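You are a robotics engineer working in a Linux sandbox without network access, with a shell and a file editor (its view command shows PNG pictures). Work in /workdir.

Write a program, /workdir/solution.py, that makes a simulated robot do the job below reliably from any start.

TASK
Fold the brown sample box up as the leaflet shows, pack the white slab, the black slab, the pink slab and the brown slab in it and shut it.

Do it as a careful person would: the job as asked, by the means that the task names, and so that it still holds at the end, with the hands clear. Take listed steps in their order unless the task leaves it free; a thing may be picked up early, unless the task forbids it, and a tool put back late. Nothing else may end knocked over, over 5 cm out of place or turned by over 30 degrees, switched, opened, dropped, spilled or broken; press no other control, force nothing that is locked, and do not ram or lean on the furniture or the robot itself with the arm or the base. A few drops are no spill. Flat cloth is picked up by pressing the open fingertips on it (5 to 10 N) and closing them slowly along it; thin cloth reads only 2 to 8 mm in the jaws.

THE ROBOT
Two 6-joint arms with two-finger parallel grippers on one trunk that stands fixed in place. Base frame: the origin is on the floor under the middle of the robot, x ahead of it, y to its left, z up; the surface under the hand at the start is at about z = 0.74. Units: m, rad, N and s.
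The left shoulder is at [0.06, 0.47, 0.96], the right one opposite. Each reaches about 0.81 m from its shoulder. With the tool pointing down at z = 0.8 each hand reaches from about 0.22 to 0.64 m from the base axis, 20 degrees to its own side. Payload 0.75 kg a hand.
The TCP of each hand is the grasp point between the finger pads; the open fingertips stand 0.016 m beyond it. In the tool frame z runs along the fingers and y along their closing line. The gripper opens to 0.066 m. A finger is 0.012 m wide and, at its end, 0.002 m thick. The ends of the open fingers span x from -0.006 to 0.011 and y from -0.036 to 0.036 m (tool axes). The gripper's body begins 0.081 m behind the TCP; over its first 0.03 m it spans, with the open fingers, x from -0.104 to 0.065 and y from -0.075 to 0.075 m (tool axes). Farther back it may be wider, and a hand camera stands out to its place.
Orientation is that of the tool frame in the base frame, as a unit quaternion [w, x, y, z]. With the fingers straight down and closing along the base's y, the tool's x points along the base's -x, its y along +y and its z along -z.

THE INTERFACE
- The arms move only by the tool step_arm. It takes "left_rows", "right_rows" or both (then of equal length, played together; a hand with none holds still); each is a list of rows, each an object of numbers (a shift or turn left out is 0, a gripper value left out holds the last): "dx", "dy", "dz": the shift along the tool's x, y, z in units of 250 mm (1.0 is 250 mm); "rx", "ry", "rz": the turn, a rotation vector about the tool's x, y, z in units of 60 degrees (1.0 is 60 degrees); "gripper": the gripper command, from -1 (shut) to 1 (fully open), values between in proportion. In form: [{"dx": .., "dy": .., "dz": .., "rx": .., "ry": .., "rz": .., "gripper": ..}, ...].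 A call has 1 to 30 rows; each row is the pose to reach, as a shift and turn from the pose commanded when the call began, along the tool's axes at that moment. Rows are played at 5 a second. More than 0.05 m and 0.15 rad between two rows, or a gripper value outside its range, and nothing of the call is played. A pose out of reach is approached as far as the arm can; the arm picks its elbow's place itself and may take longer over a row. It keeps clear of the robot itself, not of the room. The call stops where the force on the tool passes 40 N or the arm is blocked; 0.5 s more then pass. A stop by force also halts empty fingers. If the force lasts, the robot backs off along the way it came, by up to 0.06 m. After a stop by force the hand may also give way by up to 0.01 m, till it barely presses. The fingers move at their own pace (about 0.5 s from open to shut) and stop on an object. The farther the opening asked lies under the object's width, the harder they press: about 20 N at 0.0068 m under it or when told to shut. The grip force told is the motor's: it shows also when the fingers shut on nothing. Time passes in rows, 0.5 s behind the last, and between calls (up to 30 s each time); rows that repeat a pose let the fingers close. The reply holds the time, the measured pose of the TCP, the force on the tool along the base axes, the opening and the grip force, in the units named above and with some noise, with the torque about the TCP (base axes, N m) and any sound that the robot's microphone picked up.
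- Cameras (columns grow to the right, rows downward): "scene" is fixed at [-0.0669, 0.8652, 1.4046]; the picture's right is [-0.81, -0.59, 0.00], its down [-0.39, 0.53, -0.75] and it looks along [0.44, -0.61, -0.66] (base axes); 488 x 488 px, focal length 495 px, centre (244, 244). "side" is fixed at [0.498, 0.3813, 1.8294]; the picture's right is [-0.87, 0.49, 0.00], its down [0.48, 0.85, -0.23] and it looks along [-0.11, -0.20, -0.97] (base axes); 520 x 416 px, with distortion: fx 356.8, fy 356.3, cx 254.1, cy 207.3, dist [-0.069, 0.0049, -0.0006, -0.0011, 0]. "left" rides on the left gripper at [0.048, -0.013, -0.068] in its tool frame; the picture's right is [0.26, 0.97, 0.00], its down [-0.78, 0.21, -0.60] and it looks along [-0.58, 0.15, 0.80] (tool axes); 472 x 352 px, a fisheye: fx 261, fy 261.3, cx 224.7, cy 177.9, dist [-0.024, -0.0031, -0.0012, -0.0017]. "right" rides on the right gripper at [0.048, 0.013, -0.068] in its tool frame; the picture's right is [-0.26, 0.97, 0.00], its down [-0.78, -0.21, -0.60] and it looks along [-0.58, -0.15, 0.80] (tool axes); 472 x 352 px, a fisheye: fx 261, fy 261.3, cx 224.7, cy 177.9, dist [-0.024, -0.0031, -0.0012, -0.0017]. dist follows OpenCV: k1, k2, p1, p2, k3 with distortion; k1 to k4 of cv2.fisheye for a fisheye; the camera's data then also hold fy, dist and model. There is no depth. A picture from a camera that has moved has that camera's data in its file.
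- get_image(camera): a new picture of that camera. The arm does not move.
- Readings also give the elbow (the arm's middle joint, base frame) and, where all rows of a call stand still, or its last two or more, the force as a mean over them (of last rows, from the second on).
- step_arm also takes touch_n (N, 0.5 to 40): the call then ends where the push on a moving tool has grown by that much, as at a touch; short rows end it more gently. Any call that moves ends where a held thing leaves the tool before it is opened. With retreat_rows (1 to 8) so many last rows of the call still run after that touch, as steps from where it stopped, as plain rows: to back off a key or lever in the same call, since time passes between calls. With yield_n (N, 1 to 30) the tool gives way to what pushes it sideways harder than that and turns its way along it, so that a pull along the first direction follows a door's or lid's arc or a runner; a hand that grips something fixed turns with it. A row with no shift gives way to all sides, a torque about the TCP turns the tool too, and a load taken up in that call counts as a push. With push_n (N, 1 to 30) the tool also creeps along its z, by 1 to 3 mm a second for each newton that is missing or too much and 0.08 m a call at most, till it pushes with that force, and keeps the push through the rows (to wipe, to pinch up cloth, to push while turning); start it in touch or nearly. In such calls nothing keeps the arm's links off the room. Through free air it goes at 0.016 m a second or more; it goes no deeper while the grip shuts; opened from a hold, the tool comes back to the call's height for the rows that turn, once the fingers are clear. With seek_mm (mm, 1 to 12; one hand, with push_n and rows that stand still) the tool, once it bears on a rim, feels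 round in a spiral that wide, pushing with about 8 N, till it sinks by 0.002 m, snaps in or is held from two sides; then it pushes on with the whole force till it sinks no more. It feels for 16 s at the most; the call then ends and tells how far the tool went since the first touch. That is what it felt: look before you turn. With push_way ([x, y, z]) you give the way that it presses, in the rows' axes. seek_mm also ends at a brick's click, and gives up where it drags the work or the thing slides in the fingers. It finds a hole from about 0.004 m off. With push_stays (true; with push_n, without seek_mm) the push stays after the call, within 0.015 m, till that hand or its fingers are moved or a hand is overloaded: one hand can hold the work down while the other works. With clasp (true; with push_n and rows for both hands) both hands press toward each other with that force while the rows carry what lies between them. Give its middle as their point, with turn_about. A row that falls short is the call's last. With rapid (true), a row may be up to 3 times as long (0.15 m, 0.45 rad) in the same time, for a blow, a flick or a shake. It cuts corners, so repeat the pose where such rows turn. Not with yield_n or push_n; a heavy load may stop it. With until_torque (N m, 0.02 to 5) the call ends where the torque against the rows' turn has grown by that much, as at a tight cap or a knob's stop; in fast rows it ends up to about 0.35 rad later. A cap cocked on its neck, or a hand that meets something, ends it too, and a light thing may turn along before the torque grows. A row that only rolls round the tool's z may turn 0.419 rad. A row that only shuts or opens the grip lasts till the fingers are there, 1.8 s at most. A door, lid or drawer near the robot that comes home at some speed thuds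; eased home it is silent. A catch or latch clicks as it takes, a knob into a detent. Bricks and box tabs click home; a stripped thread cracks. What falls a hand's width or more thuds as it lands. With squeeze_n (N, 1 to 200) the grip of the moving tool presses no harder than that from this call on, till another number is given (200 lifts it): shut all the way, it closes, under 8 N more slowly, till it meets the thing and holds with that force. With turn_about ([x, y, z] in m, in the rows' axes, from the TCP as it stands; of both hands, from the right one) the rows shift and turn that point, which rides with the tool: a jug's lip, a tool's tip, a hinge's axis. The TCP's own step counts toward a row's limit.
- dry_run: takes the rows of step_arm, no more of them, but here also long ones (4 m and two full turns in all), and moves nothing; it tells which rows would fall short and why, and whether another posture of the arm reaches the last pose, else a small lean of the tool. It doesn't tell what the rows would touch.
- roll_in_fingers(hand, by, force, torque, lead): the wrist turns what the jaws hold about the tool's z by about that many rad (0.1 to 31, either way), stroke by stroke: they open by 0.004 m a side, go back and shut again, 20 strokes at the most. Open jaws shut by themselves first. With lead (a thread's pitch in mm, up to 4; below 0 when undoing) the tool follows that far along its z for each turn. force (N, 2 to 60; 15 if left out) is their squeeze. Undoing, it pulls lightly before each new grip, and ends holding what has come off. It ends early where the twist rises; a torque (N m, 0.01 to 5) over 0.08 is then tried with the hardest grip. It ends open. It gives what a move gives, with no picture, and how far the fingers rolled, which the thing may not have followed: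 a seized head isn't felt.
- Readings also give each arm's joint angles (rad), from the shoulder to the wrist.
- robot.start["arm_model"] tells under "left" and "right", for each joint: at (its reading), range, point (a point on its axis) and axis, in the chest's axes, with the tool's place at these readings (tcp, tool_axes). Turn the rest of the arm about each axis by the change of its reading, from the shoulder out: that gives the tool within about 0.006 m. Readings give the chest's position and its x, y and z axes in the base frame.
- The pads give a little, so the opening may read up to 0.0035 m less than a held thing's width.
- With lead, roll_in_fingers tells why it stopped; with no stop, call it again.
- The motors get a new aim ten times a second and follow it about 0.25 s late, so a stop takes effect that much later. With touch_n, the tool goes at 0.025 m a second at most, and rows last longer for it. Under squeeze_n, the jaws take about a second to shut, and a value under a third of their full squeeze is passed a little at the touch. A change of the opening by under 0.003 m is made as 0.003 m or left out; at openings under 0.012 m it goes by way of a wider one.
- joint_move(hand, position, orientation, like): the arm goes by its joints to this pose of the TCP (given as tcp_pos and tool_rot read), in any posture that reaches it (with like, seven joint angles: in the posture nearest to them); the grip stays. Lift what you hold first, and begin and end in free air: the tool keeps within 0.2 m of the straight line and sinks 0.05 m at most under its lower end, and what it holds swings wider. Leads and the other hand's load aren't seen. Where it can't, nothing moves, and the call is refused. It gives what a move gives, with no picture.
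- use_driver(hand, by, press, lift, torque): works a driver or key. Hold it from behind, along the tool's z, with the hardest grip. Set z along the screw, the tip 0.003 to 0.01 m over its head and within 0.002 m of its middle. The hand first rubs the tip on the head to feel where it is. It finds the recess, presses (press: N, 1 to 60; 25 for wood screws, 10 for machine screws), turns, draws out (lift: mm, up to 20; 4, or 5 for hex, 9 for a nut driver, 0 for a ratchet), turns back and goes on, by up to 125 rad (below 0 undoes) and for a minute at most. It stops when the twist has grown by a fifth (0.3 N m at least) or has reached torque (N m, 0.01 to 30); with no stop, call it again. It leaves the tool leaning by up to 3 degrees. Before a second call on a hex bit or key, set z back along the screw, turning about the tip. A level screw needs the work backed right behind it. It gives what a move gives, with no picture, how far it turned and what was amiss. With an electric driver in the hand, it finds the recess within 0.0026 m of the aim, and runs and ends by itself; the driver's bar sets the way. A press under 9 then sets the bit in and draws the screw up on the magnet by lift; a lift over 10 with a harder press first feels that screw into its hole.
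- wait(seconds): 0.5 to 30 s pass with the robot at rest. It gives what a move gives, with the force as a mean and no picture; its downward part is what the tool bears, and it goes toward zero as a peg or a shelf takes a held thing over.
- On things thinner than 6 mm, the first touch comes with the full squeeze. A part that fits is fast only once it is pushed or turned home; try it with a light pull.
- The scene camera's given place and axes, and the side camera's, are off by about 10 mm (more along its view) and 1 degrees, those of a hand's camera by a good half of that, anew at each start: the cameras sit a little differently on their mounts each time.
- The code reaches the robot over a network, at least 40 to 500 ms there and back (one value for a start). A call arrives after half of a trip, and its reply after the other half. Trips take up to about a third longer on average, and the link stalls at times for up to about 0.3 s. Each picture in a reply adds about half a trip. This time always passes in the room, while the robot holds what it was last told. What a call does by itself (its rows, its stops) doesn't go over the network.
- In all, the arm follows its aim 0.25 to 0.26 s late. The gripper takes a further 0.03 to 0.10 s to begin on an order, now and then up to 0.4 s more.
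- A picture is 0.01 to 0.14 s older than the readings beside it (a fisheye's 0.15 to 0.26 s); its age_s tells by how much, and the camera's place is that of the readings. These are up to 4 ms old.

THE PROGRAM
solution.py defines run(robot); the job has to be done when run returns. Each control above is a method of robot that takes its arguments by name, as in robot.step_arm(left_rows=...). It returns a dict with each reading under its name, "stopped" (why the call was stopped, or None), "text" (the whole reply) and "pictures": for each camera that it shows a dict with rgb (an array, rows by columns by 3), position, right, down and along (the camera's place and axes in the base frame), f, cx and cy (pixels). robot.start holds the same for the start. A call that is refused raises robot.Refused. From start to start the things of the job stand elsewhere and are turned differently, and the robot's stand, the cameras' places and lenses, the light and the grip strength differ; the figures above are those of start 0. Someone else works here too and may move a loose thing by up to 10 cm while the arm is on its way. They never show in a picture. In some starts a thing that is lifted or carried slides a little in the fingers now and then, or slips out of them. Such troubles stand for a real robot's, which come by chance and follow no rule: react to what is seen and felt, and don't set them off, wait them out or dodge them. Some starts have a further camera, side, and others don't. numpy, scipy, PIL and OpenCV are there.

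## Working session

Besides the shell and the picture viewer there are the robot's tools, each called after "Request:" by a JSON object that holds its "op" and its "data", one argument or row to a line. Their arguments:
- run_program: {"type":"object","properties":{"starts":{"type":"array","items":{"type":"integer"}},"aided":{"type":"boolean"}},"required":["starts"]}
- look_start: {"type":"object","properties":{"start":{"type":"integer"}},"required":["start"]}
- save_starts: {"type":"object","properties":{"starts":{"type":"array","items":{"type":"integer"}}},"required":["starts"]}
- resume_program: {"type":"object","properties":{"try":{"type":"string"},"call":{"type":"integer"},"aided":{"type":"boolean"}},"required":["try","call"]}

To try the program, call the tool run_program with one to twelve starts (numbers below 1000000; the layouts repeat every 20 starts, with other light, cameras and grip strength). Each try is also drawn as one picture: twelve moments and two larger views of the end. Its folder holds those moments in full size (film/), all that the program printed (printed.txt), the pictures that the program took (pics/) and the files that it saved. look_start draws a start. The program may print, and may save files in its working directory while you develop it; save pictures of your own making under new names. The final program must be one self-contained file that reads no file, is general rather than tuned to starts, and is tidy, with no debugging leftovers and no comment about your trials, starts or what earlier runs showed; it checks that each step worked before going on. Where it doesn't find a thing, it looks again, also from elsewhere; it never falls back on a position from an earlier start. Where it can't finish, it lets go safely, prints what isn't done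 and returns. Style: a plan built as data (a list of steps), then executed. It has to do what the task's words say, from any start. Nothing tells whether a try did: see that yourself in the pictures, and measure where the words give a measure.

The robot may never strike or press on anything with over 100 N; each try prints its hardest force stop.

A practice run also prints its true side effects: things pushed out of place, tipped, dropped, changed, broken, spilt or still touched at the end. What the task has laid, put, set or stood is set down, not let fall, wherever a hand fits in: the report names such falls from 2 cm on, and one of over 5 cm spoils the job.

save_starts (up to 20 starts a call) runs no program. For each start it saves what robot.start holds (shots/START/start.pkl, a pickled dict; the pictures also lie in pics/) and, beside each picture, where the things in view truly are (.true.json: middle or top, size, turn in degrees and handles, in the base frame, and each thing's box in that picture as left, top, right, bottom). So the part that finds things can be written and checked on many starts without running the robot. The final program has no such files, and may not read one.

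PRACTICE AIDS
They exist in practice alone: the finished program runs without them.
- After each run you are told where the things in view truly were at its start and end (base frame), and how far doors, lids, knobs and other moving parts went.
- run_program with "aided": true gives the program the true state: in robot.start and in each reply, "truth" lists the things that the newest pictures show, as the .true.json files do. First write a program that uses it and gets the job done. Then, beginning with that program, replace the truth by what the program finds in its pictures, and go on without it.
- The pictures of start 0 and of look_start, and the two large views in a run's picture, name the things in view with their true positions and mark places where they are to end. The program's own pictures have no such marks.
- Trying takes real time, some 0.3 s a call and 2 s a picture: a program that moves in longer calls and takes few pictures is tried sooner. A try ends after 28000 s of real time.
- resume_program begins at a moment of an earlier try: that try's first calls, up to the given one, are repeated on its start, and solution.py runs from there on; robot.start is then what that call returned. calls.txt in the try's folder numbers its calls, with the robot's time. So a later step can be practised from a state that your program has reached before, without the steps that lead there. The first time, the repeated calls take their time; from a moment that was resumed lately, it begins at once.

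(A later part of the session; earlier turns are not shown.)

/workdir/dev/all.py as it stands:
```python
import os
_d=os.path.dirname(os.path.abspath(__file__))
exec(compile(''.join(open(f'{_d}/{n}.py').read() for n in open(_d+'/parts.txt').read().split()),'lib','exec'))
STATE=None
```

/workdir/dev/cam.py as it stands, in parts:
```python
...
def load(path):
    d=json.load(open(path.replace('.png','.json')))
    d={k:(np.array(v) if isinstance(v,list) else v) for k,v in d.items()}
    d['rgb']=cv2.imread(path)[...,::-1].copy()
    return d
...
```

View /workdir/start0/pics/000_scene.png

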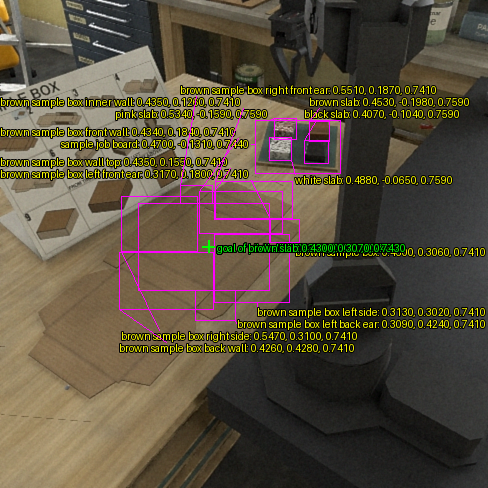

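```bash
cd /workdir; cut -c1-170 runs/029_start11/printed.txt | head -70; python3 - <<'E'
import pickle
s=pickle.load(open('shots/11/start.pkl','rb'))
print(s.keys()); print(s['arm_model']['left'])
E
```

```text
rim      e[-1 -1  0] r[ 0.1 -0.2 -0.2] F[-8  8 21] g65.0/0 | box 379,218,741 y1 t0 WT=83 IW=96 BW=25 ['heard: click, click']
rim      e[-1  0 -2] r[ 0.2 -0.2 -0.3] F[-3  2 32] g64.8/0 | box 379,218,741 y1 t0 WT=90 IW=89 BW=24 
off      e[-1  0 -5] r[ 0.4  0.2 -0.3] F[ 1  0 -8] g65.6/0 | box 379,218,741 y1 t0 WT=91 IW=89 BW=24 
 approached as far as the arm can: row 12 (row 12: the arm can't take that pose from this posture; short by 0.008 m and 0.035 rad)
stop     e[0 0 0] r[0. 0. 0.] F[-6  2  5] g53.6/0 | box 379,218,741 y1 t0 WT=91 IW=89 BW=24 
pinch    e[-1 -2 -2] r[-0.4  0.3 -0.1] F[ 5  5 -2] g1.8/33 | box 379,218,742 y0 t0 WT=91 IW=89 BW=25 
fold     e[ 0 -2 -1] r[-0.4  1.9  0.6] F[13  7 -8] g1.8/33 | box 372,219,748 y-2 t3 WT=91 IW=89 BW=22 FLAP=-5 W+=88 
carry    e[-1 -2  0] r[0.  0.3 0.1] F[-14  -6   4] g1.8/33 | box 410,215,745 y-1 t2 WT=90 IW=89 BW=24 W+=45 
off      e[-2 -2  0] r[0.2 0.3 0.1] F[-14  -9   3] g24.8/0 | box 410,215,741 y0 t0 WT=90 IW=89 BW=24 W+=44 
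, approached as far as the arm can: row 24 (row 24: the arm can't take that pose from this posture; short by 0.006 m and 0.14 rad)
stop     e[0 0 0] r[0. 0. 0.] F[14  1 -8] g48.8/0 | box 410,215,741 y0 t0 WT=90 IW=89 BW=24 W+=44 
h, approached as far as the arm can: row 1 (row 1: the arm can't take that pose from this posture; short by 0.014 m and 0.105 rad)
stop     e[0 0 0] r[0. 0. 0.] F[14  1 -8] g53.8/0 | box 410,215,741 y0 t0 WT=90 IW=89 BW=24 W+=44 
look     e[0 0 0] r[0. 0. 0.] F[14  1 -8] g53.8/0 | box 410,215,741 y0 t0 WT=90 IW=89 BW=24 W+=44 
h, approached as far as the arm can: row 1 (row 1: the arm can't take that pose from this posture; short by 0.028 m and 0.087 rad)
stop     e[0 0 0] r[0. 0. 0.] F[14  0 -8] g64.8/0 | box 410,215,741 y0 t0 WT=90 IW=89 BW=24 W+=44 
pinch    e[-1 -2 -1] r[-0.1  0.1 -0.1] F[3 5 2] g1.8/33 | box 410,214,743 y0 t1 WT=90 IW=89 BW=25 LID=-2 W+=44 
t of reach, approached as far as the arm can: row 17 (row 17: the arm would meet the robot's body; short by 0.009 m and 0.052 rad)
fold     e[0 0 0] r[0. 0. 0.] F[  4   6 -11] g1.8/33 | box 580,438,891 y46 t4 WT=90 IW=89 BW=22 LID=-5 W-=-2 W+=44 
each, approached as far as the arm can: row 15 (row 15: joint 6 at its end (1 is at the shoulder); short by 0.006 m and 0.122 rad)
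stop     e[0 0 0] r[0. 0. 0.] F[-7 -6  5] g2.0/33 | box 484,236,829 y11 t43 WT=90 IW=89 BW=22 LID=-4 W-=22 W+=44 
f reach, approached as far as the arm can: row 5 (row 5: joint 6 at its end (1 is at the shoulder); short by 0.01 m and 0.052 rad)
off      e[0 0 0] r[0. 0. 0.] F[ 7 10 -5] g24.8/0 | box 442,236,748 y-2 t4 WT=90 IW=89 BW=23 LID=-2 W-=8 W+=44 
look     e[0 0 0] r[0. 0. 0.] F[-11   4  -6] g66.0/0 | box 442,235,741 y-2 t0 WT=90 IW=89 BW=24 W-=8 W+=44 
MARK w 255
pinch    e[-1  0 -4] r[-0.4  0.4  0.1] F[11  7 -6] g1.8/33 | box 445,228,742 y-2 t0 WT=90 IW=89 BW=22 FLAP=29 W-=8 W+=44 
down     e[0 0 1] r[-0.2  0.2  0.7] F[ 4  2 16] g1.8/33 | box 449,238,777 y-1 t22 WT=90 IW=89 BW=22 FLAP=88 W-=8 W+=44 
fold     e[ 1 -2  1] r[-0.6 -0.7  0.6] F[-14   3  20] g1.8/33 | box 450,241,777 y-1 t22 WT=90 IW=89 BW=22 FLAP=147 W-=8 W+=44 
open     e[-2  1 -5] r[-0.1  0.1  0.9] F[11 -1 -2] g13.8/0 | box 450,240,777 y-1 t22 WT=90 IW=89 BW=22 FLAP=156 W-=8 W+=44 
pivot    e[-4  2 -6] r[0.1 1.1 0.7] F[-7 -1  2] g26.8/1 | box 449,236,777 y0 t22 WT=90 IW=89 BW=22 FLAP=167 W-=8 W+=44 
flat     e[-1  3  1] r[0.2 0.4 0.9] F[-5  1 28] g27.0/1 | box 450,236,777 y0 t22 WT=90 IW=89 BW=22 FLAP=172 W-=8 W+=44 
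back     e[-1  1 -4] r[-0.   0.8  0.5] F[-2 -2 -9] g26.6/0 | box 449,230,766 y-1 t15 WT=90 IW=89 BW=21 LID=-2 FLAP=99 W-=8 W+=44 
again    e[ 0  0 -2] r[-0.1  0.2  0.6] F[-11  -4   4] g1.8/33 | box 449,235,764 y-1 t13 WT=90 IW=89 BW=20 LID=-2 FLAP=87 W-=8 W+=44 
off      e[-1  1 -2] r[0.3 0.3 0.7] F[-1  1 -8] g29.8/0 | box 449,231,741 y-1 t0 WT=90 IW=89 BW=23 FLAP=87 W-=8 W+=44 
look     e[-1 -3 -2] r[0.  0.5 0.1] F[ 1  0 -7] g63.8/0 | box 449,231,741 y-1 t0 WT=90 IW=89 BW=23 FLAP=87 W-=8 W+=44 
MARK x 271
pinch    e[1 4 0] r[ 0.4 -0.1  0.7] F[-6  0  2] g0.0/26 | box 449,231,741 y-1 t0 WT=90 IW=89 BW=23 FLAP=87 W-=8 W+=44 
down     e[2 2 1] r[ 0.2 -0.7  0.2] F[-10  -1   4] g0.0/26 | box 449,233,760 y-1 t11 WT=90 IW=89 BW=22 LID=-2 FLAP=87 W-=8 W+=44 
fold     e[2 3 1] r[-0.3 -1.1  0.4] F[-22   0  19] g0.0/26 | box 449,238,777 y-1 t21 WT=90 IW=89 BW=21 FLAP=87 W-=8 W+=44 
open     e[-2  2 -5] r[-0.2  0.5  0.8] F[12  1 -2] g12.0/0 | box 450,238,776 y-1 t21 WT=90 IW=89 BW=21 FLAP=87 W-=8 W+=44 
pivot    e[-4  2 -7] r[-0.1  0.9  0.2] F[12  0 -7] g29.2/0 | box 452,236,773 y-1 t19 WT=90 IW=89 BW=20 FLAP=87 W-=8 W+=44 
flat     e[-5  2 -1] r[-0.1  0.8  0.3] F[-20  -1  29] g27.2/0 | box 452,237,775 y-1 t20 WT=90 IW=89 BW=20 FLAP=87 W-=8 W+=44 
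back     e[ 0  3 -2] r[-0.1  0.4  0.2] F[12 -1 -7] g29.2/0 | box 453,233,761 y-1 t11 WT=90 IW=89 BW=20 LID=-2 FLAP=87 W-=8 W+=44 
again    e[-1  3 -1] r[-0.1 -0.1  0.2] F[12  0 -6] g0.0/25 | box 453,233,759 y-1 t10 WT=90 IW=89 BW=20 LID=-2 FLAP=87 W-=8 W+=44 
carry    e[0 2 1] r[-0.  -0.5  0.4] F[13 -3 -5] g0.0/25 | box 453,231,741 y-1 t0 WT=90 IW=89 BW=20 LID=-2 FLAP=87 W-=8 W+=44 
off      e[0 1 0] r[-0.1 -0.4  0.4] F[  0   1 -10] g30.0/0 | box 453,231,741 y-1 t0 WT=90 IW=89 BW=20 LID=-2 FLAP=87 W-=8 W+=44 
look     e[-1  0  1] r[-0.4 -0.1 -0.1] F[ 2 -2 -7] g66.0/0 | box 453,231,741 y-1 t0 WT=90 IW=89 BW=20 LID=-2 FLAP=87 W-=8 W+=44 
MARK y 289
pinch    e[-1  2 -6] r[ 0.3  0.5 -0.1] F[24 -2  0] g1.8/32 | box 454,226,753 y0 t6 WT=90 IW=89 BW=18 FLAP=87 W-=8 W+=75 
down     e[ 3 -1  5] r[ 0.5 -0.4 -0.3] F[15 -2  2] g2.0/33 | box 456,234,772 y0 t18 WT=90 IW=89 BW=19 FLAP=87 W-=8 W+=87 
fold     e[3 0 2] r[ 0.9  0.1 -0.4] F[ 8 -2 12] g1.8/33 | box 456,239,773 y-2 t19 WT=90 IW=89 BW=19 FLAP=87 W-=8 W+=147 
open     e[3 2 1] r[ 0.6 -0.1 -0.1] F[-3  0 -4] g13.6/2 | box 455,239,773 y-2 t19 WT=90 IW=89 BW=19 FLAP=87 W-=8 W+=150 
pivot    e[ 1  1 -2] r[ 0.1 -0.2 -0.2] F[-11  -2   7] g26.2/1 | box 456,237,773 y0 t19 WT=90 IW=89 BW=19 FLAP=87 W-=8 W+=163 
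flat     e[2 1 2] r[ 0.3 -0.2 -0.3] F[-1 -1 25] g28.6/0 | box 456,237,773 y-1 t19 WT=90 IW=89 BW=19 FLAP=87 W-=8 W+=172 
back     e[0 2 0] r[0.2 0.  0. ] F[-15   0   3] g29.2/0 | box 458,232,761 y1 t12 WT=90 IW=89 BW=19 LID=-2 FLAP=87 W-=8 W+=98 
again    e[2 0 1] r[ 0.3 -0.4 -0.1] F[-15   0   2] g1.8/33 | box 456,232,756 y0 t9 WT=90 IW=89 BW=18 LID=-4 FLAP=87 W-=8 W+=92 
off      e[-1 -2 -3] r[ 0.3  0.4 -0.2] F[ 0  2 -9] g29.8/0 | box 453,228,741 y0 t0 WT=90 IW=89 BW=25 FLAP=87 W-=8 W+=91 
look     e[ 1 -3  3] r[ 0.  -0.6 -0.6] F[10 -1  0] g65.0/0 | box 453,228,741 y0 t0 WT=90 IW=89 BW=25 FLAP=87 W-=8 W+=91 
MARK z 308
dict_keys(['stopped', 'text', 'clock', 'left_tcp_pos', 'left_tool_rot', 'left_wrist_force', 'left_torque', 'left_finger_gap', 'left_grasp_force', 'left_joint angles', 'left_elbow', 'right_tcp_pos', 'right_tool_rot', 'right_wrist_force', 'right_torque', 'right_finger_gap', 'right_grasp_force', 'right_joint angles', 'right_elbow', 'chest position', 'chest axes', 'pictures', 'arm_model'])
{'at': [0.69866, 0.09076, 0.0, 1.53065, -0.00017, 1.53048, 0.69726], 'range': [[-3.05433, 3.05433], [-1.81514, 1.22173], [0.0, 0.0], [0.03491, 3.10669], [-3.05433, 3.05433], [-1.8326, 2.19911], [-3.05433, 3.05433]], 'point': [[0.06, 0.47, -0.048], [0.06, 0.47, 0.0], [0.06, 0.47, 0.0], [0.1262, 0.4144, 0.2934], [0.2792, 0.2859, 0.2832], [0.3557, 0.2217, 0.2782], [0.3549, 0.2224, 0.1734]], 'axis': [[0.0, 0.0, -1.0], [0.6432, 0.7657, 0.0], [0.0, 0.0, 0.0], [0.6432, 0.7657, 0.0], [-0.7648, 0.6423, 0.0506], [0.6432, 0.7657, 0.0002], [0.0077, -0.0068, 0.9999]], 'slides': [False, False, False, False, False, False, False], 'tcp': [0.3542, 0.223, 0.0784], 'tool_axes': [[-1.0, 0.0006, 0.0069], [0.0006, 1.0, 0.0068], [-0.0069, 0.0068, -1.0]]}
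```

```bash
cd /workdir; python3 - <<'E'
import cv2,numpy as np
ims=[]
for s in (0,2,5,8,11,14):
    im=cv2.imread(f'shots/{s}/pics/000_right.png'); im=cv2.resize(im,(472,352)); ims.append(im)
cv2.imwrite('pics/tmp.png',np.vstack([np.hstack(ims[:3]),np.hstack(ims[3:])]))
E
cat /tmp/g2.py 2>/dev/null | head -30; python3 /tmp/g2.py 2>/dev/null | cut -c1-200 | head -24
```

```text
import json,glob,numpy as np
for n in range(20):
    T={}
    for f in glob.glob(f'shots/{n}/**/*.true.json',recursive=True):
        d=json.load(open(f))
        if isinstance(d,dict): d=[v for v in d.values() if isinstance(v,list) and v and isinstance(v[0],dict)][0]
        for t in d: T[t['name']]=t
    b=[t for k,t in T.items() if 'board' in k or 'tray' in k or 'mat' in k]; b=b[0] if b else dict(centre=[0,0],yaw=0); bx=T['brown sample box']
    s=' '.join('%s(%d,%d,%d)'%(k[:2],*(np.array(T[k+' slab']['centre'][:2])*1000),T[k+' slab']['yaw']) for k in('white','black','pink','brown') if k+' slab' in T)
    o=[ (k,t['centre'],t.get('size')) for k,t in T.items() if 'slab' not in k and 'box' not in k and 'board' not in k]
    print(n,'box(%d,%d,%d)'%(*(np.array(bx['centre'][:2])*1000),bx['yaw']),'board(%d,%d,%d)'%(*(np.array(b['centre'][:2])*1000),b['yaw']),s,len(glob.glob(f'shots/{n}/pics/*side.png')), o if n==3 else '')
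print(b,T['white slab'])
0 box(430,306,2) board(470,-131,-154) wh(488,-65,-152) bl(407,-104,-157) pi(534,-159,-155) br(453,-198,-150) 1 
1 box(377,180,2) board(392,-145,-1) wh(346,-196,1) bl(436,-198,-4) pi(348,-91,-2) br(438,-93,3) 1 
2 box(391,263,-1) board(500,-111,-135) wh(495,-43,-133) bl(431,-106,-138) pi(569,-117,-136) br(506,-180,-131) 1 
3 box(413,290,6) board(0,0,0) wh(481,-88,-40) bl(548,-148,-45) pi(551,-9,-43) br(618,-69,-38) 1 [('sage tin lid', [0.43, -0.83, 0.933], [0.116, 0.113, 0.005]), ('sage paint tin', [0.43, -0.83, 0.865],
4 box(288,194,-6) board(368,-157,171) wh(420,-112,173) bl(331,-98,168) pi(404,-216,170) br(315,-202,175) 1 
5 box(466,305,33) board(441,-134,65) wh(469,-196,67) bl(507,-115,62) pi(374,-152,64) br(412,-70,69) 1 
6 box(363,173,17) board(386,-183,0) wh(341,-235,2) bl(431,-235,-3) pi(341,-130,-1) br(431,-130,4) 1 
7 box(316,169,10) board(0,0,0) wh(497,-215,113) bl(465,-132,108) pi(399,-253,110) br(367,-170,115) 1 
8 box(350,343,21) board(469,-41,78) wh(510,-96,80) bl(529,-8,75) pi(408,-74,77) br(427,14,82) 1 
9 box(429,303,32) board(543,-134,120) wh(610,-147,122) bl(565,-69,117) pi(519,-200,119) br(474,-122,124) 1 
10 box(408,190,-11) board(442,-156,112) wh(507,-178,114) bl(473,-94,109) pi(409,-217,111) br(376,-134,116) 1 
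11 box(375,269,1) board(493,-154,8) wh(456,-212,10) bl(545,-199,5) pi(441,-108,7) br(530,-95,12) 1 
12 box(359,355,-24) board(415,-85,-115) wh(387,-22,-113) bl(349,-104,-118) pi(482,-67,-116) br(444,-149,-111) 1 
13 box(404,228,-4) board(461,-184,35) wh(453,-253,37) bl(527,-202,32) pi(393,-166,34) br(468,-115,39) 1 
14 box(361,110,-11) board(503,-254,-116) wh(476,-190,-114) bl(436,-271,-119) pi(570,-236,-117) br(531,-317,-112) 1 
15 box(339,214,31) board(500,-144,-8) wh(448,-189,-6) bl(537,-202,-11) pi(463,-85,-9) br(552,-98,-4) 1 
16 box(405,224,20) board(428,-168,46) wh(435,-237,48) bl(497,-172,43) pi(359,-164,45) br(421,-99,50) 1 
17 box(385,203,14) board(520,-145,70) wh(554,-205,72) bl(584,-121,67) pi(455,-170,69) br(485,-85,74) 1 
18 box(454,138,37) board(572,-174,-55) wh(503,-168,-53) bl(555,-241,-58) pi(589,-107,-56) br(641,-181,-51) 1 
19 box(346,166,-5) board(427,-228,132) wh(495,-228,134) bl(436,-160,129) pi(417,-297,131) br(357,-230,136) 1 
{'name': 'sample job board', 'centre': [0.427, -0.228, 0.744], 'size': [0.2, 0.22, 0.009], 'yaw': 132.0, 'tilt': 0, 'foot_top_z': [0.74, 0.749], 'box': [-28, -26, 149, 168]} {'name': 'white slab', 'ce
```

View /workdir/pics/tmp.png

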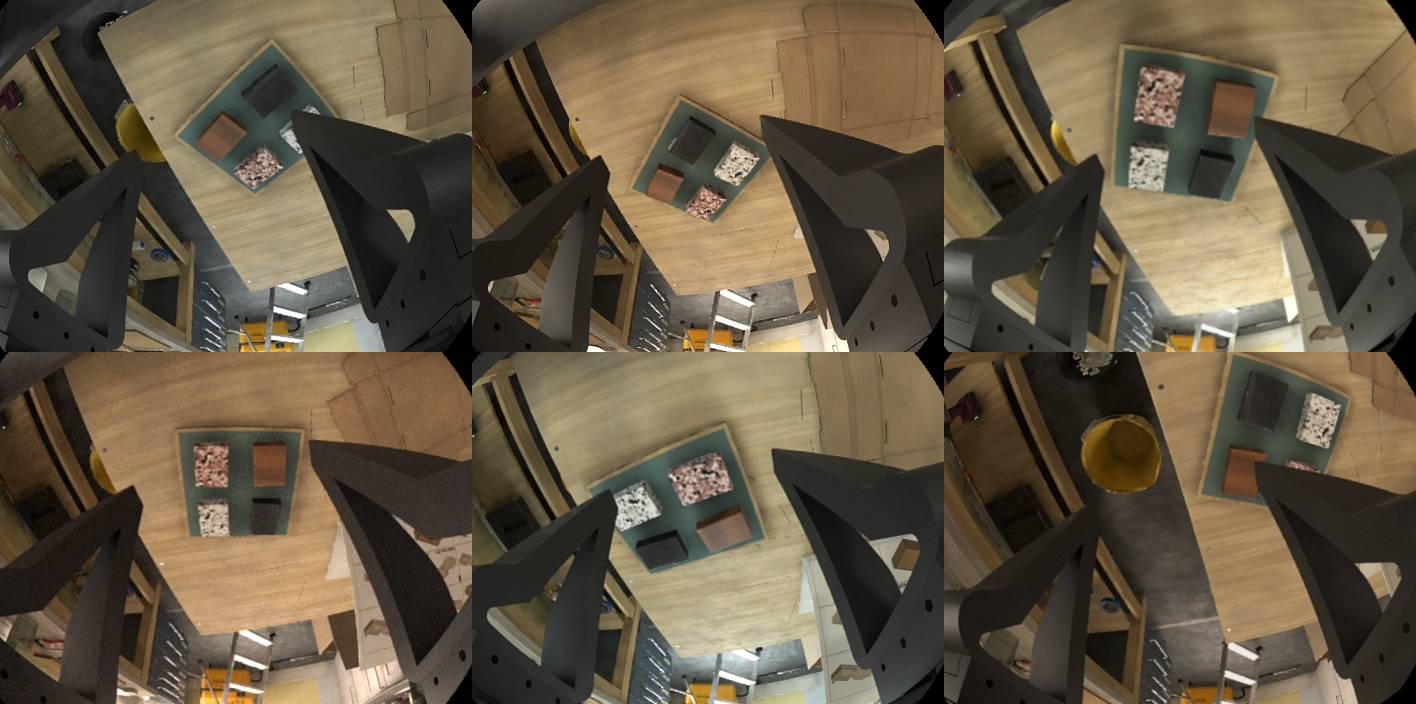

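```bash
cd /workdir; for r in 017 019 020 022 025 026 027 028; do echo "== $r"; sed -n '/^def run(robot)/,$p' runs/${r}_start11/solution.py | cut -c1-220; done; cat dev/t_cal.py | head -20; head -c 600 runs/028_start11/calls.txt
```

```text
== 017
def run(robot):
    lab = Lab(robot); lab.calibrate()
    lab.drag([.40, .33, -0.03]); lab.look(); lab.mark('a')
    for sx in (1, -1):
        name = 'side' + '+-'[sx < 0]
        for k in range(3):
            ok = earpinch(lab, sx, roll=52); lab.look()
            if lab.w.x[name][0] > .25: break
        lab.mark('b%d' % (sx > 0))
    facepinch(lab, (-.0915, 0), (-1, 0), .0503, lab.w.x['side-'][0], 80, 120); lab.look()
    facepinch(lab, (.0915, 0), (1, 0), .0503, lab.w.x['side+'][0], 80, 120); lab.look()
    lab.mark('c')
== 019
def run(robot):
    lab = Lab(robot)
    crease(lab, (-.0915, 0), (-1, 0), .0503, lab.w.x['side-'][0], top=150, flat_to=180); lab.look()
    crease(lab, (.0915, 0), (1, 0), .0503, lab.w.x['side+'][0], top=150, d=.016, flat_to=180); lab.look()
    lab.mark('d')
    earfold(lab, -1, -1, press=0, end=150); lab.look()
== 020
def run(robot):
    lab = Lab(robot)
    for sx, sy in ((-1, -1), (1, -1), (-1, 1), (1, 1)):
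        earfold(lab, sx, sy); lab.look()
    lab.mark('e')
    pitch(lab, -1, -1); lab.look(0, -.05)
    lab.mark('f')
== 022
def run(robot):
    lab = Lab(robot)
    pitch(lab, -1, -1, angle=55, goal=[.36, .36, -.05]); lab.look(0, -.05); lab.mark('f')
    frontup(lab); lab.look(0, -.05, .2); lab.mark('g')
    rollover(lab); lab.look(0, -.02); lab.mark('h')
== 025
def run(robot):
    lab = Lab(robot)
    rimover(lab); lab.look(0, -.02); lab.mark('r')
    rollover(lab); lab.look(0, -.02); lab.mark('h')
== 026
def run(robot):
    lab = Lab(robot)
    rollover(lab); lab.look(0, -.02); lab.mark('h')
== 027
def run(robot):
    lab = Lab(robot); lab.relocate()
    ax = lab.D(-1, 0)
    s, R0 = lab.orient(lab.P(0, -.1, .05), lab.D(0, -1))
    def pose(z, lean, gap, F=0.0):
        "outer fingertip on the front wall"
        return at(lab.P(0, -.098, z), rot(ax * lean * D2R) @ R0, gap, s, -EZ * F)
    def go(tag, *ps, g=None):
        for _ in range(3):
            if not lab.go([p if g is None else p._replace(gap=g) for p in ps], step=.003, turn=.04, tag=tag): break
    go('low', pose(.028, 0, .028), pose(.016, 0, .026))
    go('sq', pose(.016, 0, .022), pose(.016, 0, .022), g=0)
    lab.shot('left')
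    go('roll', pose(.017, -6, .02), g=0)
    go('roll', pose(.018, -12, .016), g=0)
    go('roll', pose(.019, -18, .014), g=0)
    go('back', pose(.018, -6, .012), g=0)
    go('back', pose(.016, 0, .010, 5), g=0)
    go('over', pose(.016, 8, .010, 8), g=0)
    go('back', pose(.016, 0, .010, 5), g=0)
    lab.shot('left')
    lab.leave(.05, .05, tag='off')
== 028
def run(robot):
    lab = Lab(robot); lab.relocate()
    lock(lab); lab.mark('k')
    lab.shot('scene')
    backpitch(lab, goal=(.38, .22, 0)); lab.look(0, .05, .22); lab.shot('scene'); lab.look(0, .15, .30, 1.57); lab.mark('p')
from all import *
import pickle,time
np.set_printoptions(linewidth=200,suppress=True,precision=1)
def draw(w,v,k=2):
    im=cv2.resize(v.lens['rgb'],None,fx=k,fy=k,interpolation=cv2.INTER_CUBIC).copy()
    e=w.edges(v)
    for uv,u,kind in zip(e.uv,e.use,e.kind):
        if u: cv2.circle(im,(int(round((uv[0]+.5)*k-.5)),int(round((uv[1]+.5)*k-.5))),1,[(0,255,0),(0,255,255),(255,0,255)][kind],-1)
    return im[...,::-1]
if __name__=='__main__':
  for run in ('007_start4','007_start11'):
    truth,log=pickle.load(open(f'../runs/{run}/log.pkl','rb'))
    b=[t for t in truth if t['name']=='brown sample box'][0]; tb=np.r_[b['centre'][:2],np.radians(b['yaw'])]
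    views=[View('left',d['pic'],joints_of(d['reply'],'left')) for d in log]
    ms=[]
    for v,d in list(zip(views,log))[:6]:
        p,R=pose_of(d['reply'],'left'); told=(R.T@(v.told[0]-p),R.T@v.told[1])
        m,q=find_mount(v,told); ms.append(m); print(run,m*1000,q)
    for lo,n in ((0,6),(6,6),(12,6),(18,6),(0,30)):
        t=time.time()
1 2.3 s step_arm
2 2.9 s get_image
3 6.6 s step_arm
4 7.1 s get_image
5 10.9 s step_arm
6 11.4 s get_image
7 15.2 s step_arm
8 15.7 s get_image
9 21.2 s step_arm
10 21.7 s get_image
11 25.4 s step_arm
12 25.9 s get_image
13 28.4 s step_arm
14 30.4 s step_arm
15 32.6 s step_arm
16 34.3 s step_arm
17 36.5 s step_arm
18 38.3 s step_arm
19 40.1 s step_arm
20 41.4 s step_arm
21 42.8 s step_arm
22 43.3 s get_image
23 48.2 s step_arm
24 50.3 s step_arm
25 51.7 s step_arm
26 53.1 s step_arm
27 53.6 s get_image
28 55.9 s step_arm
29 58.1 s step_arm
30 62.3 s step_arm
31 64.3 s step_arm
32 66.5 s step_a
```

```bash
cd /workdir; for r in 020 022 025 026 027 028; do echo "== $r"; cut -c1-175 runs/${r}_start11/printed.txt | grep -v '^look' | sed 's/ r\[[^]]*\]//' | head -24; done
```

```text
== 020
fold     e[1 2 1] F[ 8 -8 -8] g1.8/33 | box 394,319,743 y8 t1 S-=76 S+=78 FE-=153 FE+=0 BE-=-7 BE+=0 FW=0 WT=0 IW=0 LID=0 FLAP=0 W-=1 W+=1 
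fold     e[1 1 1] F[-15   9   2] g1.8/33 | box 404,330,745 y2 t1 S-=77 S+=77 FE-=81 FE+=149 BE-=-7 BE+=0 FW=0 WT=0 IW=0 BW=0 LID=0 FLAP=0 W-=1 W+=1 
fold     e[ 0 -1  0] F[ 9 -3 -6] g1.8/33 | box 402,328,742 y2 t0 S-=79 S+=78 FE-=81 FE+=81 BE-=157 BE+=0 FW=0 WT=0 IW=0 BW=0 LID=0 FLAP=0 W-=1 W+=1 
fold     e[1 0 1] F[-15   4   2] g1.8/34 | box 408,322,742 y6 t0 S-=78 S+=78 FE-=81 FE+=81 BE-=82 BE+=154 FW=0 WT=0 IW=0 BW=0 FLAP=0 W-=1 W+=1 
MARK e 161
pinch    e[ 0  0 -1] F[-1  0  7] g1.8/34 | box 408,321,742 y6 t0 S-=78 S+=77 FE-=81 FE+=81 BE-=82 BE+=83 FW=0 WT=0 IW=0 BW=0 FLAP=0 W-=1 W+=1 
pitch    e[ 0 -1  0] F[-10  21  17] g1.8/33 | box 409,283,819 y7 t53 S-=79 S+=77 FE-=79 FE+=80 BE-=82 BE+=83 FW=53 WT=0 IW=0 BW=-2 FLAP=0 W-=1 W+=1 
back     e[-1 -1 -1] F[  7 -10  -3] g1.8/33 | box 403,324,742 y8 t0 S-=79 S+=77 FE-=79 FE+=80 BE-=82 BE+=83 FW=23 WT=0 IW=0 BW=0 FLAP=0 W-=1 W+=1 
MARK f 172
== 022
pinch    e[ 0  0 -1] F[-4  4  6] g1.8/33 | box 408,321,742 y6 t0 S-=78 S+=77 FE-=81 FE+=81 BE-=82 BE+=83 FW=0 WT=0 IW=0 BW=0 FLAP=0 W-=1 W+=1 
pitch    e[0 0 0] F[-10  23  19] g1.8/33 | box 409,283,819 y7 t53 S-=78 S+=77 FE-=79 FE+=80 BE-=82 BE+=83 FW=53 WT=0 IW=0 BW=-2 FLAP=0 W-=1 W+=1 
back     e[-1 -1 -1] F[  8 -10  -3] g1.8/33 | box 402,324,742 y9 t0 S-=78 S+=77 FE-=79 FE+=80 BE-=82 BE+=83 FW=23 WT=0 IW=0 BW=0 FLAP=0 W-=1 W+=1 
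carry    e[ 1 -1  0] F[ 9 -8 -6] g1.8/33 | box 364,356,742 y-3 t0 S-=78 S+=77 FE-=81 FE+=80 BE-=82 BE+=83 FW=23 WT=0 IW=0 BW=0 FLAP=0 W-=1 W+=1 
MARK f 173
d 0.05328075563638393 0.03630732110338423
in       e[-2  0 -1] F[  9 -16  -8] g36.8/0 | box 364,356,742 y-3 t0 S-=78 S+=77 FE-=81 FE+=80 BE-=82 BE+=83 FW=23 WT=0 IW=0 BW=0 FLAP=0 W-=1 W+=1 
pinch    e[-2  2 -2] F[  9 -14  -7] g2.2/33 | box 365,364,741 y-3 t0 S-=78 S+=77 FE-=81 FE+=80 BE-=82 BE+=82 FW=35 WT=5 IW=1 FLAP=0 W-=1 W+=1 
fold     e[-1  2  3] F[ 7 -5  2] g2.4/33 | box 365,364,741 y-3 t0 S-=76 S+=77 FE-=90 FE+=90 BE-=82 BE+=82 FW=89 WT=6 IW=1 FLAP=0 W-=1 W+=1 
off      e[ 0  3 -3] F[-10  14   3] g20.2/0 | box 365,362,742 y-2 t0 S-=76 S+=77 FE-=81 FE+=81 BE-=82 BE+=82 FW=43 WT=1 IW=1 FLAP=0 W-=1 W+=1 
MARK g 184
pinch    e[-2  3 -4] F[ 10 -17  -1] g1.8/33 | box 365,362,742 y-2 t0 S-=76 S+=77 FE-=81 FE+=81 BE-=82 BE+=82 FW=43 WT=1 IW=0 FLAP=0 W-=1 W+=1 
curl     e[0 1 3] F[-8 -1  8] g1.8/33 | box 366,349,743 y-1 t1 S-=76 S+=77 FE-=93 FE+=94 BE-=82 BE+=82 FW=91 WT=13 IW=55 BW=0 FLAP=0 W-=1 W+=1 
(np.float64(70.7), np.float64(46.55555555555555), np.float64(46.55555555555555))
open     e[1 3 0] F[-7 -1 13] g14.8/4 | box 366,351,741 y-1 t0 S-=77 S+=77 FE-=92 FE+=92 BE-=82 BE+=82 FW=90 WT=16 IW=56 FLAP=0 W-=1 W+=1 
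pivot    e[1 2 2] F[-2 -1 -2] g23.4/2 | box 365,352,741 y-1 t0 S-=78 S+=78 FE-=93 FE+=93 BE-=82 BE+=82 FW=91 WT=16 IW=67 FLAP=0 W-=1 W+=1 
pivot2   e[ 0 -3  3] F[-9  4 10] g29.2/0 | box 365,353,741 y-1 t0 S-=79 S+=79 FE-=92 FE+=92 BE-=82 BE+=82 FW=90 WT=15 IW=81 FLAP=0 W-=1 W+=1 
close    e[-1  3 -1] F[-9 10  6] g0.0/26 | box 364,352,741 y-2 t0 S-=79 S+=79 FE-=89 FE+=89 BE-=82 BE+=82 FW=88 WT=15 IW=88 FLAP=0 W-=1 W+=1 
swap     e[-3  3 -3] F[ 8 -4  2] g0.0/26 | box 364,351,741 y-2 t0 S-=80 S+=80 FE-=92 FE+=92 BE-=82 BE+=82 FW=90 WT=14 IW=88 FLAP=0 W-=1 W+=1 
wide     e[-2  3 -2] F[-2  1 -8] g60.4/0 | box 364,354,742 y-2 t0 S-=79 S+=80 FE-=81 FE+=81 BE-=82 BE+=82 FW=57 WT=9 IW=63 FLAP=0 W-=1 W+=1 
down     e[-3  3 -3] F[-10   7   3] g54.2/0 | box 365,393,742 y-2 t0 S-=79 S+=80 FE-=74 FE+=81 BE-=82 BE+=82 FW=36 WT=6 IW=54 BW=0 FLAP=0 W-=1 W+=1 
squeeze  e[3 2 5] F[-10   9  14] g13.0/33 | box 367,402,742 y0 t0 S-=78 S+=80 FE-=74 FE+=80 BE-=82 BE+=82 FW=41 WT=20 IW=48 BW=0 FLAP=0 W-=1 W+=1 
off      e[-1  1  0] F[ -2   0 -10] g30.0/0 | box 367,401,742 y0 t0 S-=78 S+=80 FE-=74 FE+=80 BE-=82 BE+=82 FW=41 WT=4 IW=47 BW=0 FLAP=0 W-=1 W+=1 
MARK h 204
== 025
pinch    e[-1  3 -4] F[  8 -12   0] g2.2/33 | box 365,362,742 y-2 t0 S-=76 S+=77 FE-=81 FE+=81 BE-=82 BE+=82 FW=43 WT=1 IW=1 FLAP=0 W-=1 W+=1 
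rim      e[-2  4 -2] F[ 9 -5  0] g2.4/34 | box 364,357,742 y-2 t0 S-=75 S+=77 FE-=85 FE+=85 BE-=82 BE+=82 FW=75 WT=16 IW=1 FLAP=0 W-=1 W+=1 
rim      e[-1  2  1] F[-13   1  22] g2.4/33 | box 364,350,741 y-3 t0 S-=80 S+=82 FE-=105 FE+=100 BE-=82 BE+=82 FW=86 WT=74 IW=0 FLAP=0 W-=1 W+=1 
rim      e[0 2 2] F[-11   7   2] g2.0/33 | box 364,358,742 y-1 t0 S-=79 S+=83 FE-=81 FE+=82 BE-=82 BE+=82 FW=54 WT=40 IW=0 BW=0 FLAP=0 W-=1 W+=1 
off      e[ 1  2 -1] F[-1  0 -9] g20.0/0 | box 363,361,742 y-1 t0 S-=79 S+=83 FE-=81 FE+=81 BE-=82 BE+=82 FW=46 WT=37 IW=0 FLAP=0 W-=1 W+=1 
MARK r 196
pinch    e[0 1 0] F[-2  2  5] g1.8/33 | box 363,361,742 y-1 t0 S-=79 S+=83 FE-=81 FE+=81 BE-=82 BE+=82 FW=45 WT=37 IW=0 FLAP=0 W-=1 W+=1 
curl     e[5 2 2] F[-9 -2  9] g1.8/33 | box 366,360,742 y0 t0 S-=79 S+=81 FE-=100 FE+=95 BE-=82 BE+=82 FW=84 WT=65 IW=11 BW=0 FLAP=0 W-=1 W+=1 
open     e[5 3 0] F[ 7  0 -4] g14.8/4 | box 366,360,741 y0 t0 S-=81 S+=83 FE-=101 FE+=97 BE-=82 BE+=82 FW=86 WT=68 IW=10 FLAP=0 W-=1 W+=1 
pivot    e[2 0 0] F[-7  7  7] g32.2/0 | box 363,360,741 y0 t0 S-=90 S+=89 FE-=100 FE+=95 BE-=82 BE+=82 FW=87 WT=89 IW=12 FLAP=0 W-=1 W+=1 
swap     e[-1  2 -1] F[ 3 -2  5] g0.0/26 | box 361,356,741 y0 t0 S-=89 S+=89 FE-=91 FE+=90 BE-=82 BE+=82 FW=87 WT=92 IW=8 FLAP=0 W-=1 W+=1 
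wide     e[-2  1 -3] F[-1  1 -8] g55.4/0 | box 362,352,741 y0 t0 S-=79 S+=83 FE-=82 FE+=85 BE-=82 BE+=82 FW=64 WT=68 IW=2 FLAP=0 W-=1 W+=1 
down     e[ 0 -6  4] F[-12   2  15] g50.8/2 | box 362,352,742 y0 t0 S-=87 S+=87 FE-=84 FE+=84 BE-=82 BE+=82 FW=44 WT=105 IW=5 FLAP=0 W-=1 W+=1 
down     e[-3  3 -4] F[-9  7  3] g40.0/0 | box 361,396,742 y-1 t0 S-=79 S+=83 FE-=81 FE+=81 BE-=82 BE+=82 FW=37 WT=57 IW=1 BW=0 FLAP=0 W-=1 W+=1 
MARK v 208
squeeze  e[-1  2 -2] F[-8  6  5] g23.6/0 | box 361,400,742 y-1 t0 S-=79 S+=83 FE-=81 FE+=81 BE-=82 BE+=82 FW=39 WT=57 IW=1 BW=0 FLAP=0 W-=1 W+=1 
squeeze  e[2 1 3] F[-7  7 14] g13.2/33 | box 363,398,742 y0 t0 S-=79 S+=83 FE-=81 FE+=81 BE-=82 BE+=82 FW=39 WT=57 IW=1 BW=0 FLAP=0 W-=1 W+=1 
off      e[1 0 0] F[ 0  1 -9] g40.2/0 | box 363,398,742 y0 t0 S-=79 S+=83 FE-=81 FE+=81 BE-=82 BE+=82 FW=39 WT=57 IW=1 BW=0 FLAP=0 W-=1 W+=1 
MARK h 215
== 026
pinch    e[ 1  1 -1] F[ 1 -1  5] g1.8/33 | box 362,362,742 y-1 t0 S-=79 S+=83 FE-=81 FE+=81 BE-=82 BE+=82 FW=45 WT=37 IW=0 FLAP=0 W-=1 W+=1 
curl     e[5 2 0] F[-8 -2  8] g1.8/33 | box 365,362,742 y1 t0 S-=79 S+=81 FE-=101 FE+=96 BE-=82 BE+=82 FW=85 WT=64 IW=11 FLAP=0 W-=1 W+=1 
open     e[5 3 1] F[ 7  2 -2] g14.8/3 | box 365,363,741 y1 t0 S-=80 S+=82 FE-=98 FE+=93 BE-=82 BE+=82 FW=85 WT=66 IW=9 FLAP=0 W-=1 W+=1 
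pivot    e[ 3 -2  0] F[-5  7  9] g35.8/0 | box 362,363,741 y0 t0 S-=89 S+=89 FE-=98 FE+=92 BE-=82 BE+=82 FW=84 WT=89 IW=11 FLAP=0 W-=1 W+=1 
close    e[ 1  0 -1] F[-5  7  8] g12.0/0 | box 360,363,742 y0 t0 S-=90 S+=89 FE-=94 FE+=89 BE-=82 BE+=82 FW=85 WT=92 IW=8 FLAP=0 W-=1 W+=1 
swap     e[-1  3 -3] F[ 5 -2  5] g12.4/0 | box 359,363,741 y0 t0 S-=90 S+=90 FE-=90 FE+=90 BE-=82 BE+=82 FW=86 WT=94 IW=9 FLAP=0 W-=1 W+=1 
MARK u 205
wide     e[-1  3 -3] F[-3  3 -6] g57.6/0 | box 360,357,742 y0 t0 S-=89 S+=89 FE-=89 FE+=89 BE-=82 BE+=82 FW=86 WT=94 IW=8 FLAP=0 W-=1 W+=1 
down     e[-1 -1 -2] F[-10   6   8] g42.6/2 | box 359,355,741 y0 t0 S-=90 S+=90 FE-=90 FE+=89 BE-=82 BE+=82 FW=88 WT=97 IW=21 FLAP=0 W-=1 W+=1 
stopped in row 4 (left hand): the held thing left the tool; the commanded pose is now the measured one
down     e[0 0 0] F[0 0 1] g33.2/2 | box 360,358,741 y0 t0 S-=90 S+=90 FE-=89 FE+=89 BE-=82 BE+=82 FW=88 WT=96 IW=38 FLAP=0 W-=1 W+=1 
MARK v 208
stopped in row 3 (left hand): the held thing left the tool; the commanded pose is now the measured one
squeeze  e[0 0 0] F[0 0 2] g18.8/4 | box 361,363,741 y0 t0 S-=90 S+=90 FE-=89 FE+=89 BE-=82 BE+=82 FW=88 WT=97 IW=62 FLAP=0 W-=1 W+=1 
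squeeze  e[3 1 6] F[-7  8 12] g17.8/32 | box 364,357,741 y0 t0 S-=90 S+=90 FE-=89 FE+=89 BE-=82 BE+=82 FW=88 WT=96 IW=63 FLAP=0 W-=1 W+=1 
off      e[ 3 -1  5] F[ -1   0 -10] g40.0/1 | box 364,347,756 y0 t7 S-=87 S+=87 FE-=88 FE+=88 BE-=82 BE+=82 FW=78 WT=69 IW=40 BW=3 FLAP=0 W-=1 W+=1 
MARK h 215
== 027
low      e[1 2 6] F[ 2  0 10] g26.4/2 | box 360,360,741 y0 t0 S-=90 FE-=90 FW=89 WT=97 IW=54 
sq       e[1 2 6] F[-11   9   9] g19.6/33 | box 360,361,741 y0 t0 S-=90 FE-=90 FW=89 WT=95 IW=65 
roll     e[0 1 4] F[-5  6  5] g14.0/33 | box 358,361,741 y0 t0 S-=89 FE-=90 FW=89 WT=77 IW=93 
roll     e[-1  1  4] F[-9  8  3] g12.0/33 | box 357,362,749 y0 t4 S-=89 FE-=90 FW=89 WT=72 IW=101 
roll     e[-2  1  3] F[-8  9  3] g11.8/33 | box 356,361,758 y1 t10 S-=89 FE-=90 FW=89 WT=72 IW=102 
back     e[-1  2  4] F[ 8 -8 -2] g11.4/33 | box 358,359,742 y0 t0 S-=89 FE-=90 FW=89 WT=71 IW=103 
back     e[-1  2  6] F[ 4 -3  0] g8.2/33 | box 357,360,742 y0 t0 S-=88 FE-=90 FW=90 WT=74 IW=106 
over     e[0 1 6] F[ 7 -5  9] g9.4/33 | box 357,360,741 y0 t0 S-=89 FE-=90 FW=90 WT=80 IW=100 ['heard: click, click']
back     e[-1  2  4] F[-10   8  14] g8.4/33 | box 357,360,742 y0 t0 S-=89 FE-=90 FW=90 WT=80 IW=100 
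off      e[-2  1  2] F[-1  2 -8] g50.0/0 | box 357,360,742 y0 t0 S-=89 FE-=90 FW=90 WT=80 IW=99 
== 028
low      e[1 2 6] F[ 2  0 10] g26.4/2 | box 360,360,741 y0 t0 S-=90 BE-=82 BE+=83 FW=89 WT=97 IW=54 
sq       e[1 2 4] F[-10  10   7] g12.6/30 | box 359,360,743 y0 t1 S-=89 BE-=82 BE+=83 FW=89 WT=73 IW=99 
over     e[0 2 5] F[ 9 -7  5] g9.4/33 | box 359,361,741 y0 t0 S-=88 BE-=82 BE+=82 FW=90 WT=73 IW=107 
over     e[0 1 5] F[11 -8 12] g11.6/33 | box 359,361,741 y0 t0 S-=89 BE-=82 BE+=82 FW=90 WT=78 IW=102 
back     e[-1  2  2] F[-10   8   2] g8.4/31 | box 357,360,743 y1 t0 S-=88 BE-=82 BE+=82 FW=90 WT=74 IW=107 
MARK k 213
pitch    e[-2  1  4] F[-5 -1  4] g8.4/31 | box 358,393,820 y1 t44 S-=89 BE-=83 BE+=83 FW=90 WT=77 IW=104 BW=31 LID=13 
pitch    e[1 5 4] F[-7 -7  6] g8.4/31 | box 360,468,842 y1 t92 S-=89 BE-=89 BE+=89 FW=90 WT=76 IW=105 BW=88 LID=4 
back     e[0 1 4] F[-10   7   3] g8.4/31 | box 356,359,743 y1 t1 S-=88 BE-=82 BE+=82 FW=90 WT=73 IW=107 BW=25 
carry    e[-1  3  3] F[-10  12   4] g8.4/31 | box 379,219,742 y0 t0 S-=88 BE-=82 BE+=82 FW=90 WT=73 IW=107 BW=25 
off      e[-3  2 -3] F[ 0  2 -8] g40.2/0 | box 379,219,741 y0 t0 S-=88 BE-=82 BE+=82 FW=90 WT=75 IW=104 BW=25 
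MARK p 227
```

```bash
cd /workdir; for r in 017 018 019; do echo "== $r"; cut -c1-175 runs/${r}_start11/printed.txt | sed 's/ r\[[^]]*\]//; s/ FE-=.*//' | head -26; done; sed -n '/^def run(robot)/,$p' runs/018_start11/solution.py | cut -c1-220
```

```text
== 017
calib q0.83 [  0.1  -6.9   0.6  35.5  30.9 -10.2   0.1  -0.5  -3.3] [-3.3  3.6  0.7]
drag     e[-1 -5 -1] F[-12   0   9] g66.0/0 | box 398,301,741 y3 t0  
look     e[ 0 -4 -1] F[ 1  1 -8] g66.0/0 | box 399,302,742 y3 t0  
MARK a 22
see q0.67 moved[ 0.4  0.2 -0.5] err[ 0.4  0.2 -0.5] wob[-0.1 -0.  -0.5][-0.6 -0.   0. ] 
seat     e[-1  0 -1] F[-5  2 13] g53.6/0 | box 398,302,741 y3 t0  
close    e[0 0 0] F[-2  2 12] g44.8/12 | box 401,302,742 y3 t0  
stopped in row 12 (left hand): the held thing left the tool; the commanded pose is now the measured one
roll     e[0 0 0] F[-3  1  0] g9.6/0 | box 402,302,742 y2 t0 S-=0 S+=11 BE+=1 BW=0 LID=0 W-=1 
off      e[5 0 5] F[  9  -1 -12] g10.0/0 | box 402,302,742 y2 t0 S-=0 S+=11 BE+=1 BW=0 LID=0 W-=1 
look     e[0 0 0] F[14 -8 -2] g64.0/0 | box 402,302,742 y2 t0 S-=0 S+=11
see q0.68 moved[ 0.1  0.4 -0.5] err[ 0.1  0.4 -0.5] wob[-0.  -0.1  0.4][-0.6  0.3  0.1] 
seat     e[1 0 0] F[ 2  0 14] g54.8/0 | box 401,302,742 y2 t0 S-=0 S+=11
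close    e[1 0 1] F[-5  1 13] g43.6/13 | box 405,303,742 y1 t0 S-=0 S+=11
roll     e[0 2 1] F[4 1 6] g43.6/12 | box 404,304,747 y2 t3 S-=1 S+=61
off      e[ 1  1 -1] F[  9   0 -12] g49.6/0 | box 404,303,742 y2 t0 S-=1 S+=27
look     e[-1 -1  0] F[-2  0 -8] g65.6/0 | box 404,303,742 y2 t0 S-=1 S+=27
MARK b1 49
see q0.68 moved[-0.1 -0.3 -0.8] err[-0.1 -0.3 -0.8] wob[0.  0.1 1.9][-0.3 -0.   0.1] 
seat     e[-2  1  0] F[-11   1  19] g53.2/0 | box 403,303,742 y2 t0 S-=0 S+=27
close    e[0 1 0] F[-1  1 16] g44.8/16 | box 402,304,741 y2 t0 S-=0 S+=27
roll     e[ 2 -1 -2] F[-12   1   6] g44.6/16 | box 407,302,745 y2 t2 S-=49 S+=27
off      e[ 0 -1 -4] F[-4 -1 -6] g49.6/0 | box 405,302,742 y2 t0 S-=21 S+=27
look     e[-3  0 -7] F[ 2 -1 -9] g65.6/0 | box 405,302,742 y2 t0 S-=21 S+=27
MARK b0 63
tips z [np.float64(2.0), np.float64(10.0)] gap 0.04433145359709578
== 018
pinch    e[ 0 -1 -4] F[18 -7 -5] g1.8/27 | box 408,302,742 y4 t0 S-=40 S+=83
fold     e[-1  1 -3] F[2 0 7] g2.0/28 | box 403,304,741 y4 t0 S-=40 S+=127
dwell    e[-1  1 -3] F[0 1 7] g1.8/27 | box 403,304,741 y4 t0 S-=40 S+=128
off      e[ 1 -1 -2] F[-26   8   2] g29.8/0 | box 410,302,742 y4 t0 S-=40 S+=64
look     e[ 1  0 -1] F[13 -6 -2] g64.0/0 | box 410,302,742 y4 t0 S-=40 S+=64
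pinch    e[ 2 -1  0] F[-9  7  4] g2.0/23 | box 413,303,743 y5 t1 S-=82 S+=64
fold     e[ 1  0 -2] F[-13   5  11] g2.0/23 | box 413,304,741 y5 t0 S-=136 S+=64
transfer e[-1  0 -4] F[ 9 -6  2] g20.6/3 | box 420,305,741 y5 t0 S-=130 S+=64
flat     e[-5  2 -3] F[ 3 -4 11] g33.4/0 | box 437,307,741 y6 t0 S-=78 S+=64
back     e[ 1 -1 -1] F[10 -6 -6] g34.2/0 | box 441,307,742 y6 t0 S-=73 S+=64
off      e[ 1 -2 -1] F[-1  2 -9] g34.2/0 | box 441,307,742 y6 t0 S-=73 S+=64
look     e[ 2 -2 -1] F[-11   6  -1] g64.2/0 | box 441,307,742 y6 t0 S-=73 S+=64
== 019
pinch    e[ 2 -2  2] F[-9  7  3] g2.0/30 | box 412,303,743 y4 t1 S-=82 S+=53
fold     e[ 4 -2  4] F[-18   6  20] g3.2/33 | box 416,302,742 y4 t0 S-=140 S+=53
 the force on the tool passed its limit at 40 N (the readings are from after the stop); the commanded pose is now the measured one
lead     e[0 0 0] F[-6  2  5] g2.2/31 | box 419,302,742 y4 t0 S-=144 S+=53
open     e[ 1 -2  4] F[12 -7  4] g15.2/3 | box 421,302,741 y4 t0 S-=136 S+=53
transfer e[-6  2 -2] F[10 -7 -6] g28.0/0 | box 435,307,742 y4 t0 S-=90 S+=53
flat     e[-10   2  -2] F[ 5 -6  4] g33.2/0 | box 438,308,741 y5 t0 S-=78 S+=53
back     e[-1 -1  5] F[10 -6 -7] g33.8/0 | box 438,308,742 y5 t0 S-=78 S+=53
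off      e[-3 -3  6] F[ -1   2 -10] g33.8/0 | box 438,308,742 y5 t0 S-=78 S+=53
look     e[0 0 0] F[-10   5  -2] g65.8/0 | box 438,308,742 y5 t0 S-=78 S+=53
pinch    e[ 2  2 -1] F[17 -5 -3] g2.0/21 | box 438,306,742 y5 t0 S-=78 S+=83
fold     e[4 1 5] F[ 1  0 14] g3.6/26 | box 436,307,741 y6 t0 S-=78 S+=139
lead     e[ 9  1 14] F[ 4  6 27] g3.2/25 | box 436,307,741 y6 t0 S-=78 S+=141
open     e[8 1 7] F[-2  3  6] g15.6/5 | box 436,307,741 y6 t0 S-=78 S+=139
transfer e[8 3 6] F[-5  5 16] g29.2/4 | box 434,307,741 y6 t0 S-=78 S+=142
flat     e[ 5  4 -2] F[-5  5 17] g33.2/5 | box 406,307,741 y2 t0 S-=78 S+=89
back     e[1 2 1] F[-15   7   2] g35.0/0 | box 401,307,742 y3 t0 S-=78 S+=79
off      e[ 1  3 -5] F[ 0  0 -8] g35.0/0 | box 401,307,742 y3 t0 S-=78 S+=78
look     e[1 0 0] F[13 -7 -1] g64.0/0 | box 401,307,742 y3 t0 S-=78 S+=78
MARK d 113
front ear- e[2 0 1] F[-6  7  2] g2.0/17 | box 403,307,742 y3 t0 S-=78 S+=78
fold     e[2 2 0] F[ 8 -9 -8] g2.0/17 | box 395,317,742 y8 t0 S-=77 S+=78
off      e[ 1  2 -1] F[ 1  0 -8] g20.0/0 | box 383,327,742 y4 t0 S-=72 S+=78
look     e[0 1 2] F[-11   5  -1] g66.0/0 | box 383,327,742 y4 t0 S-=72 S+=78
def run(robot):
    lab = Lab(robot)
    crease(lab, (.0915, 0), (1, 0), .0503, lab.w.x['side+'][0], top=130, dwell=25); lab.look()
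    crease(lab, (-.0915, 0), (-1, 0), .0503, lab.w.x['side-'][0], flat_to=178); lab.look()
```

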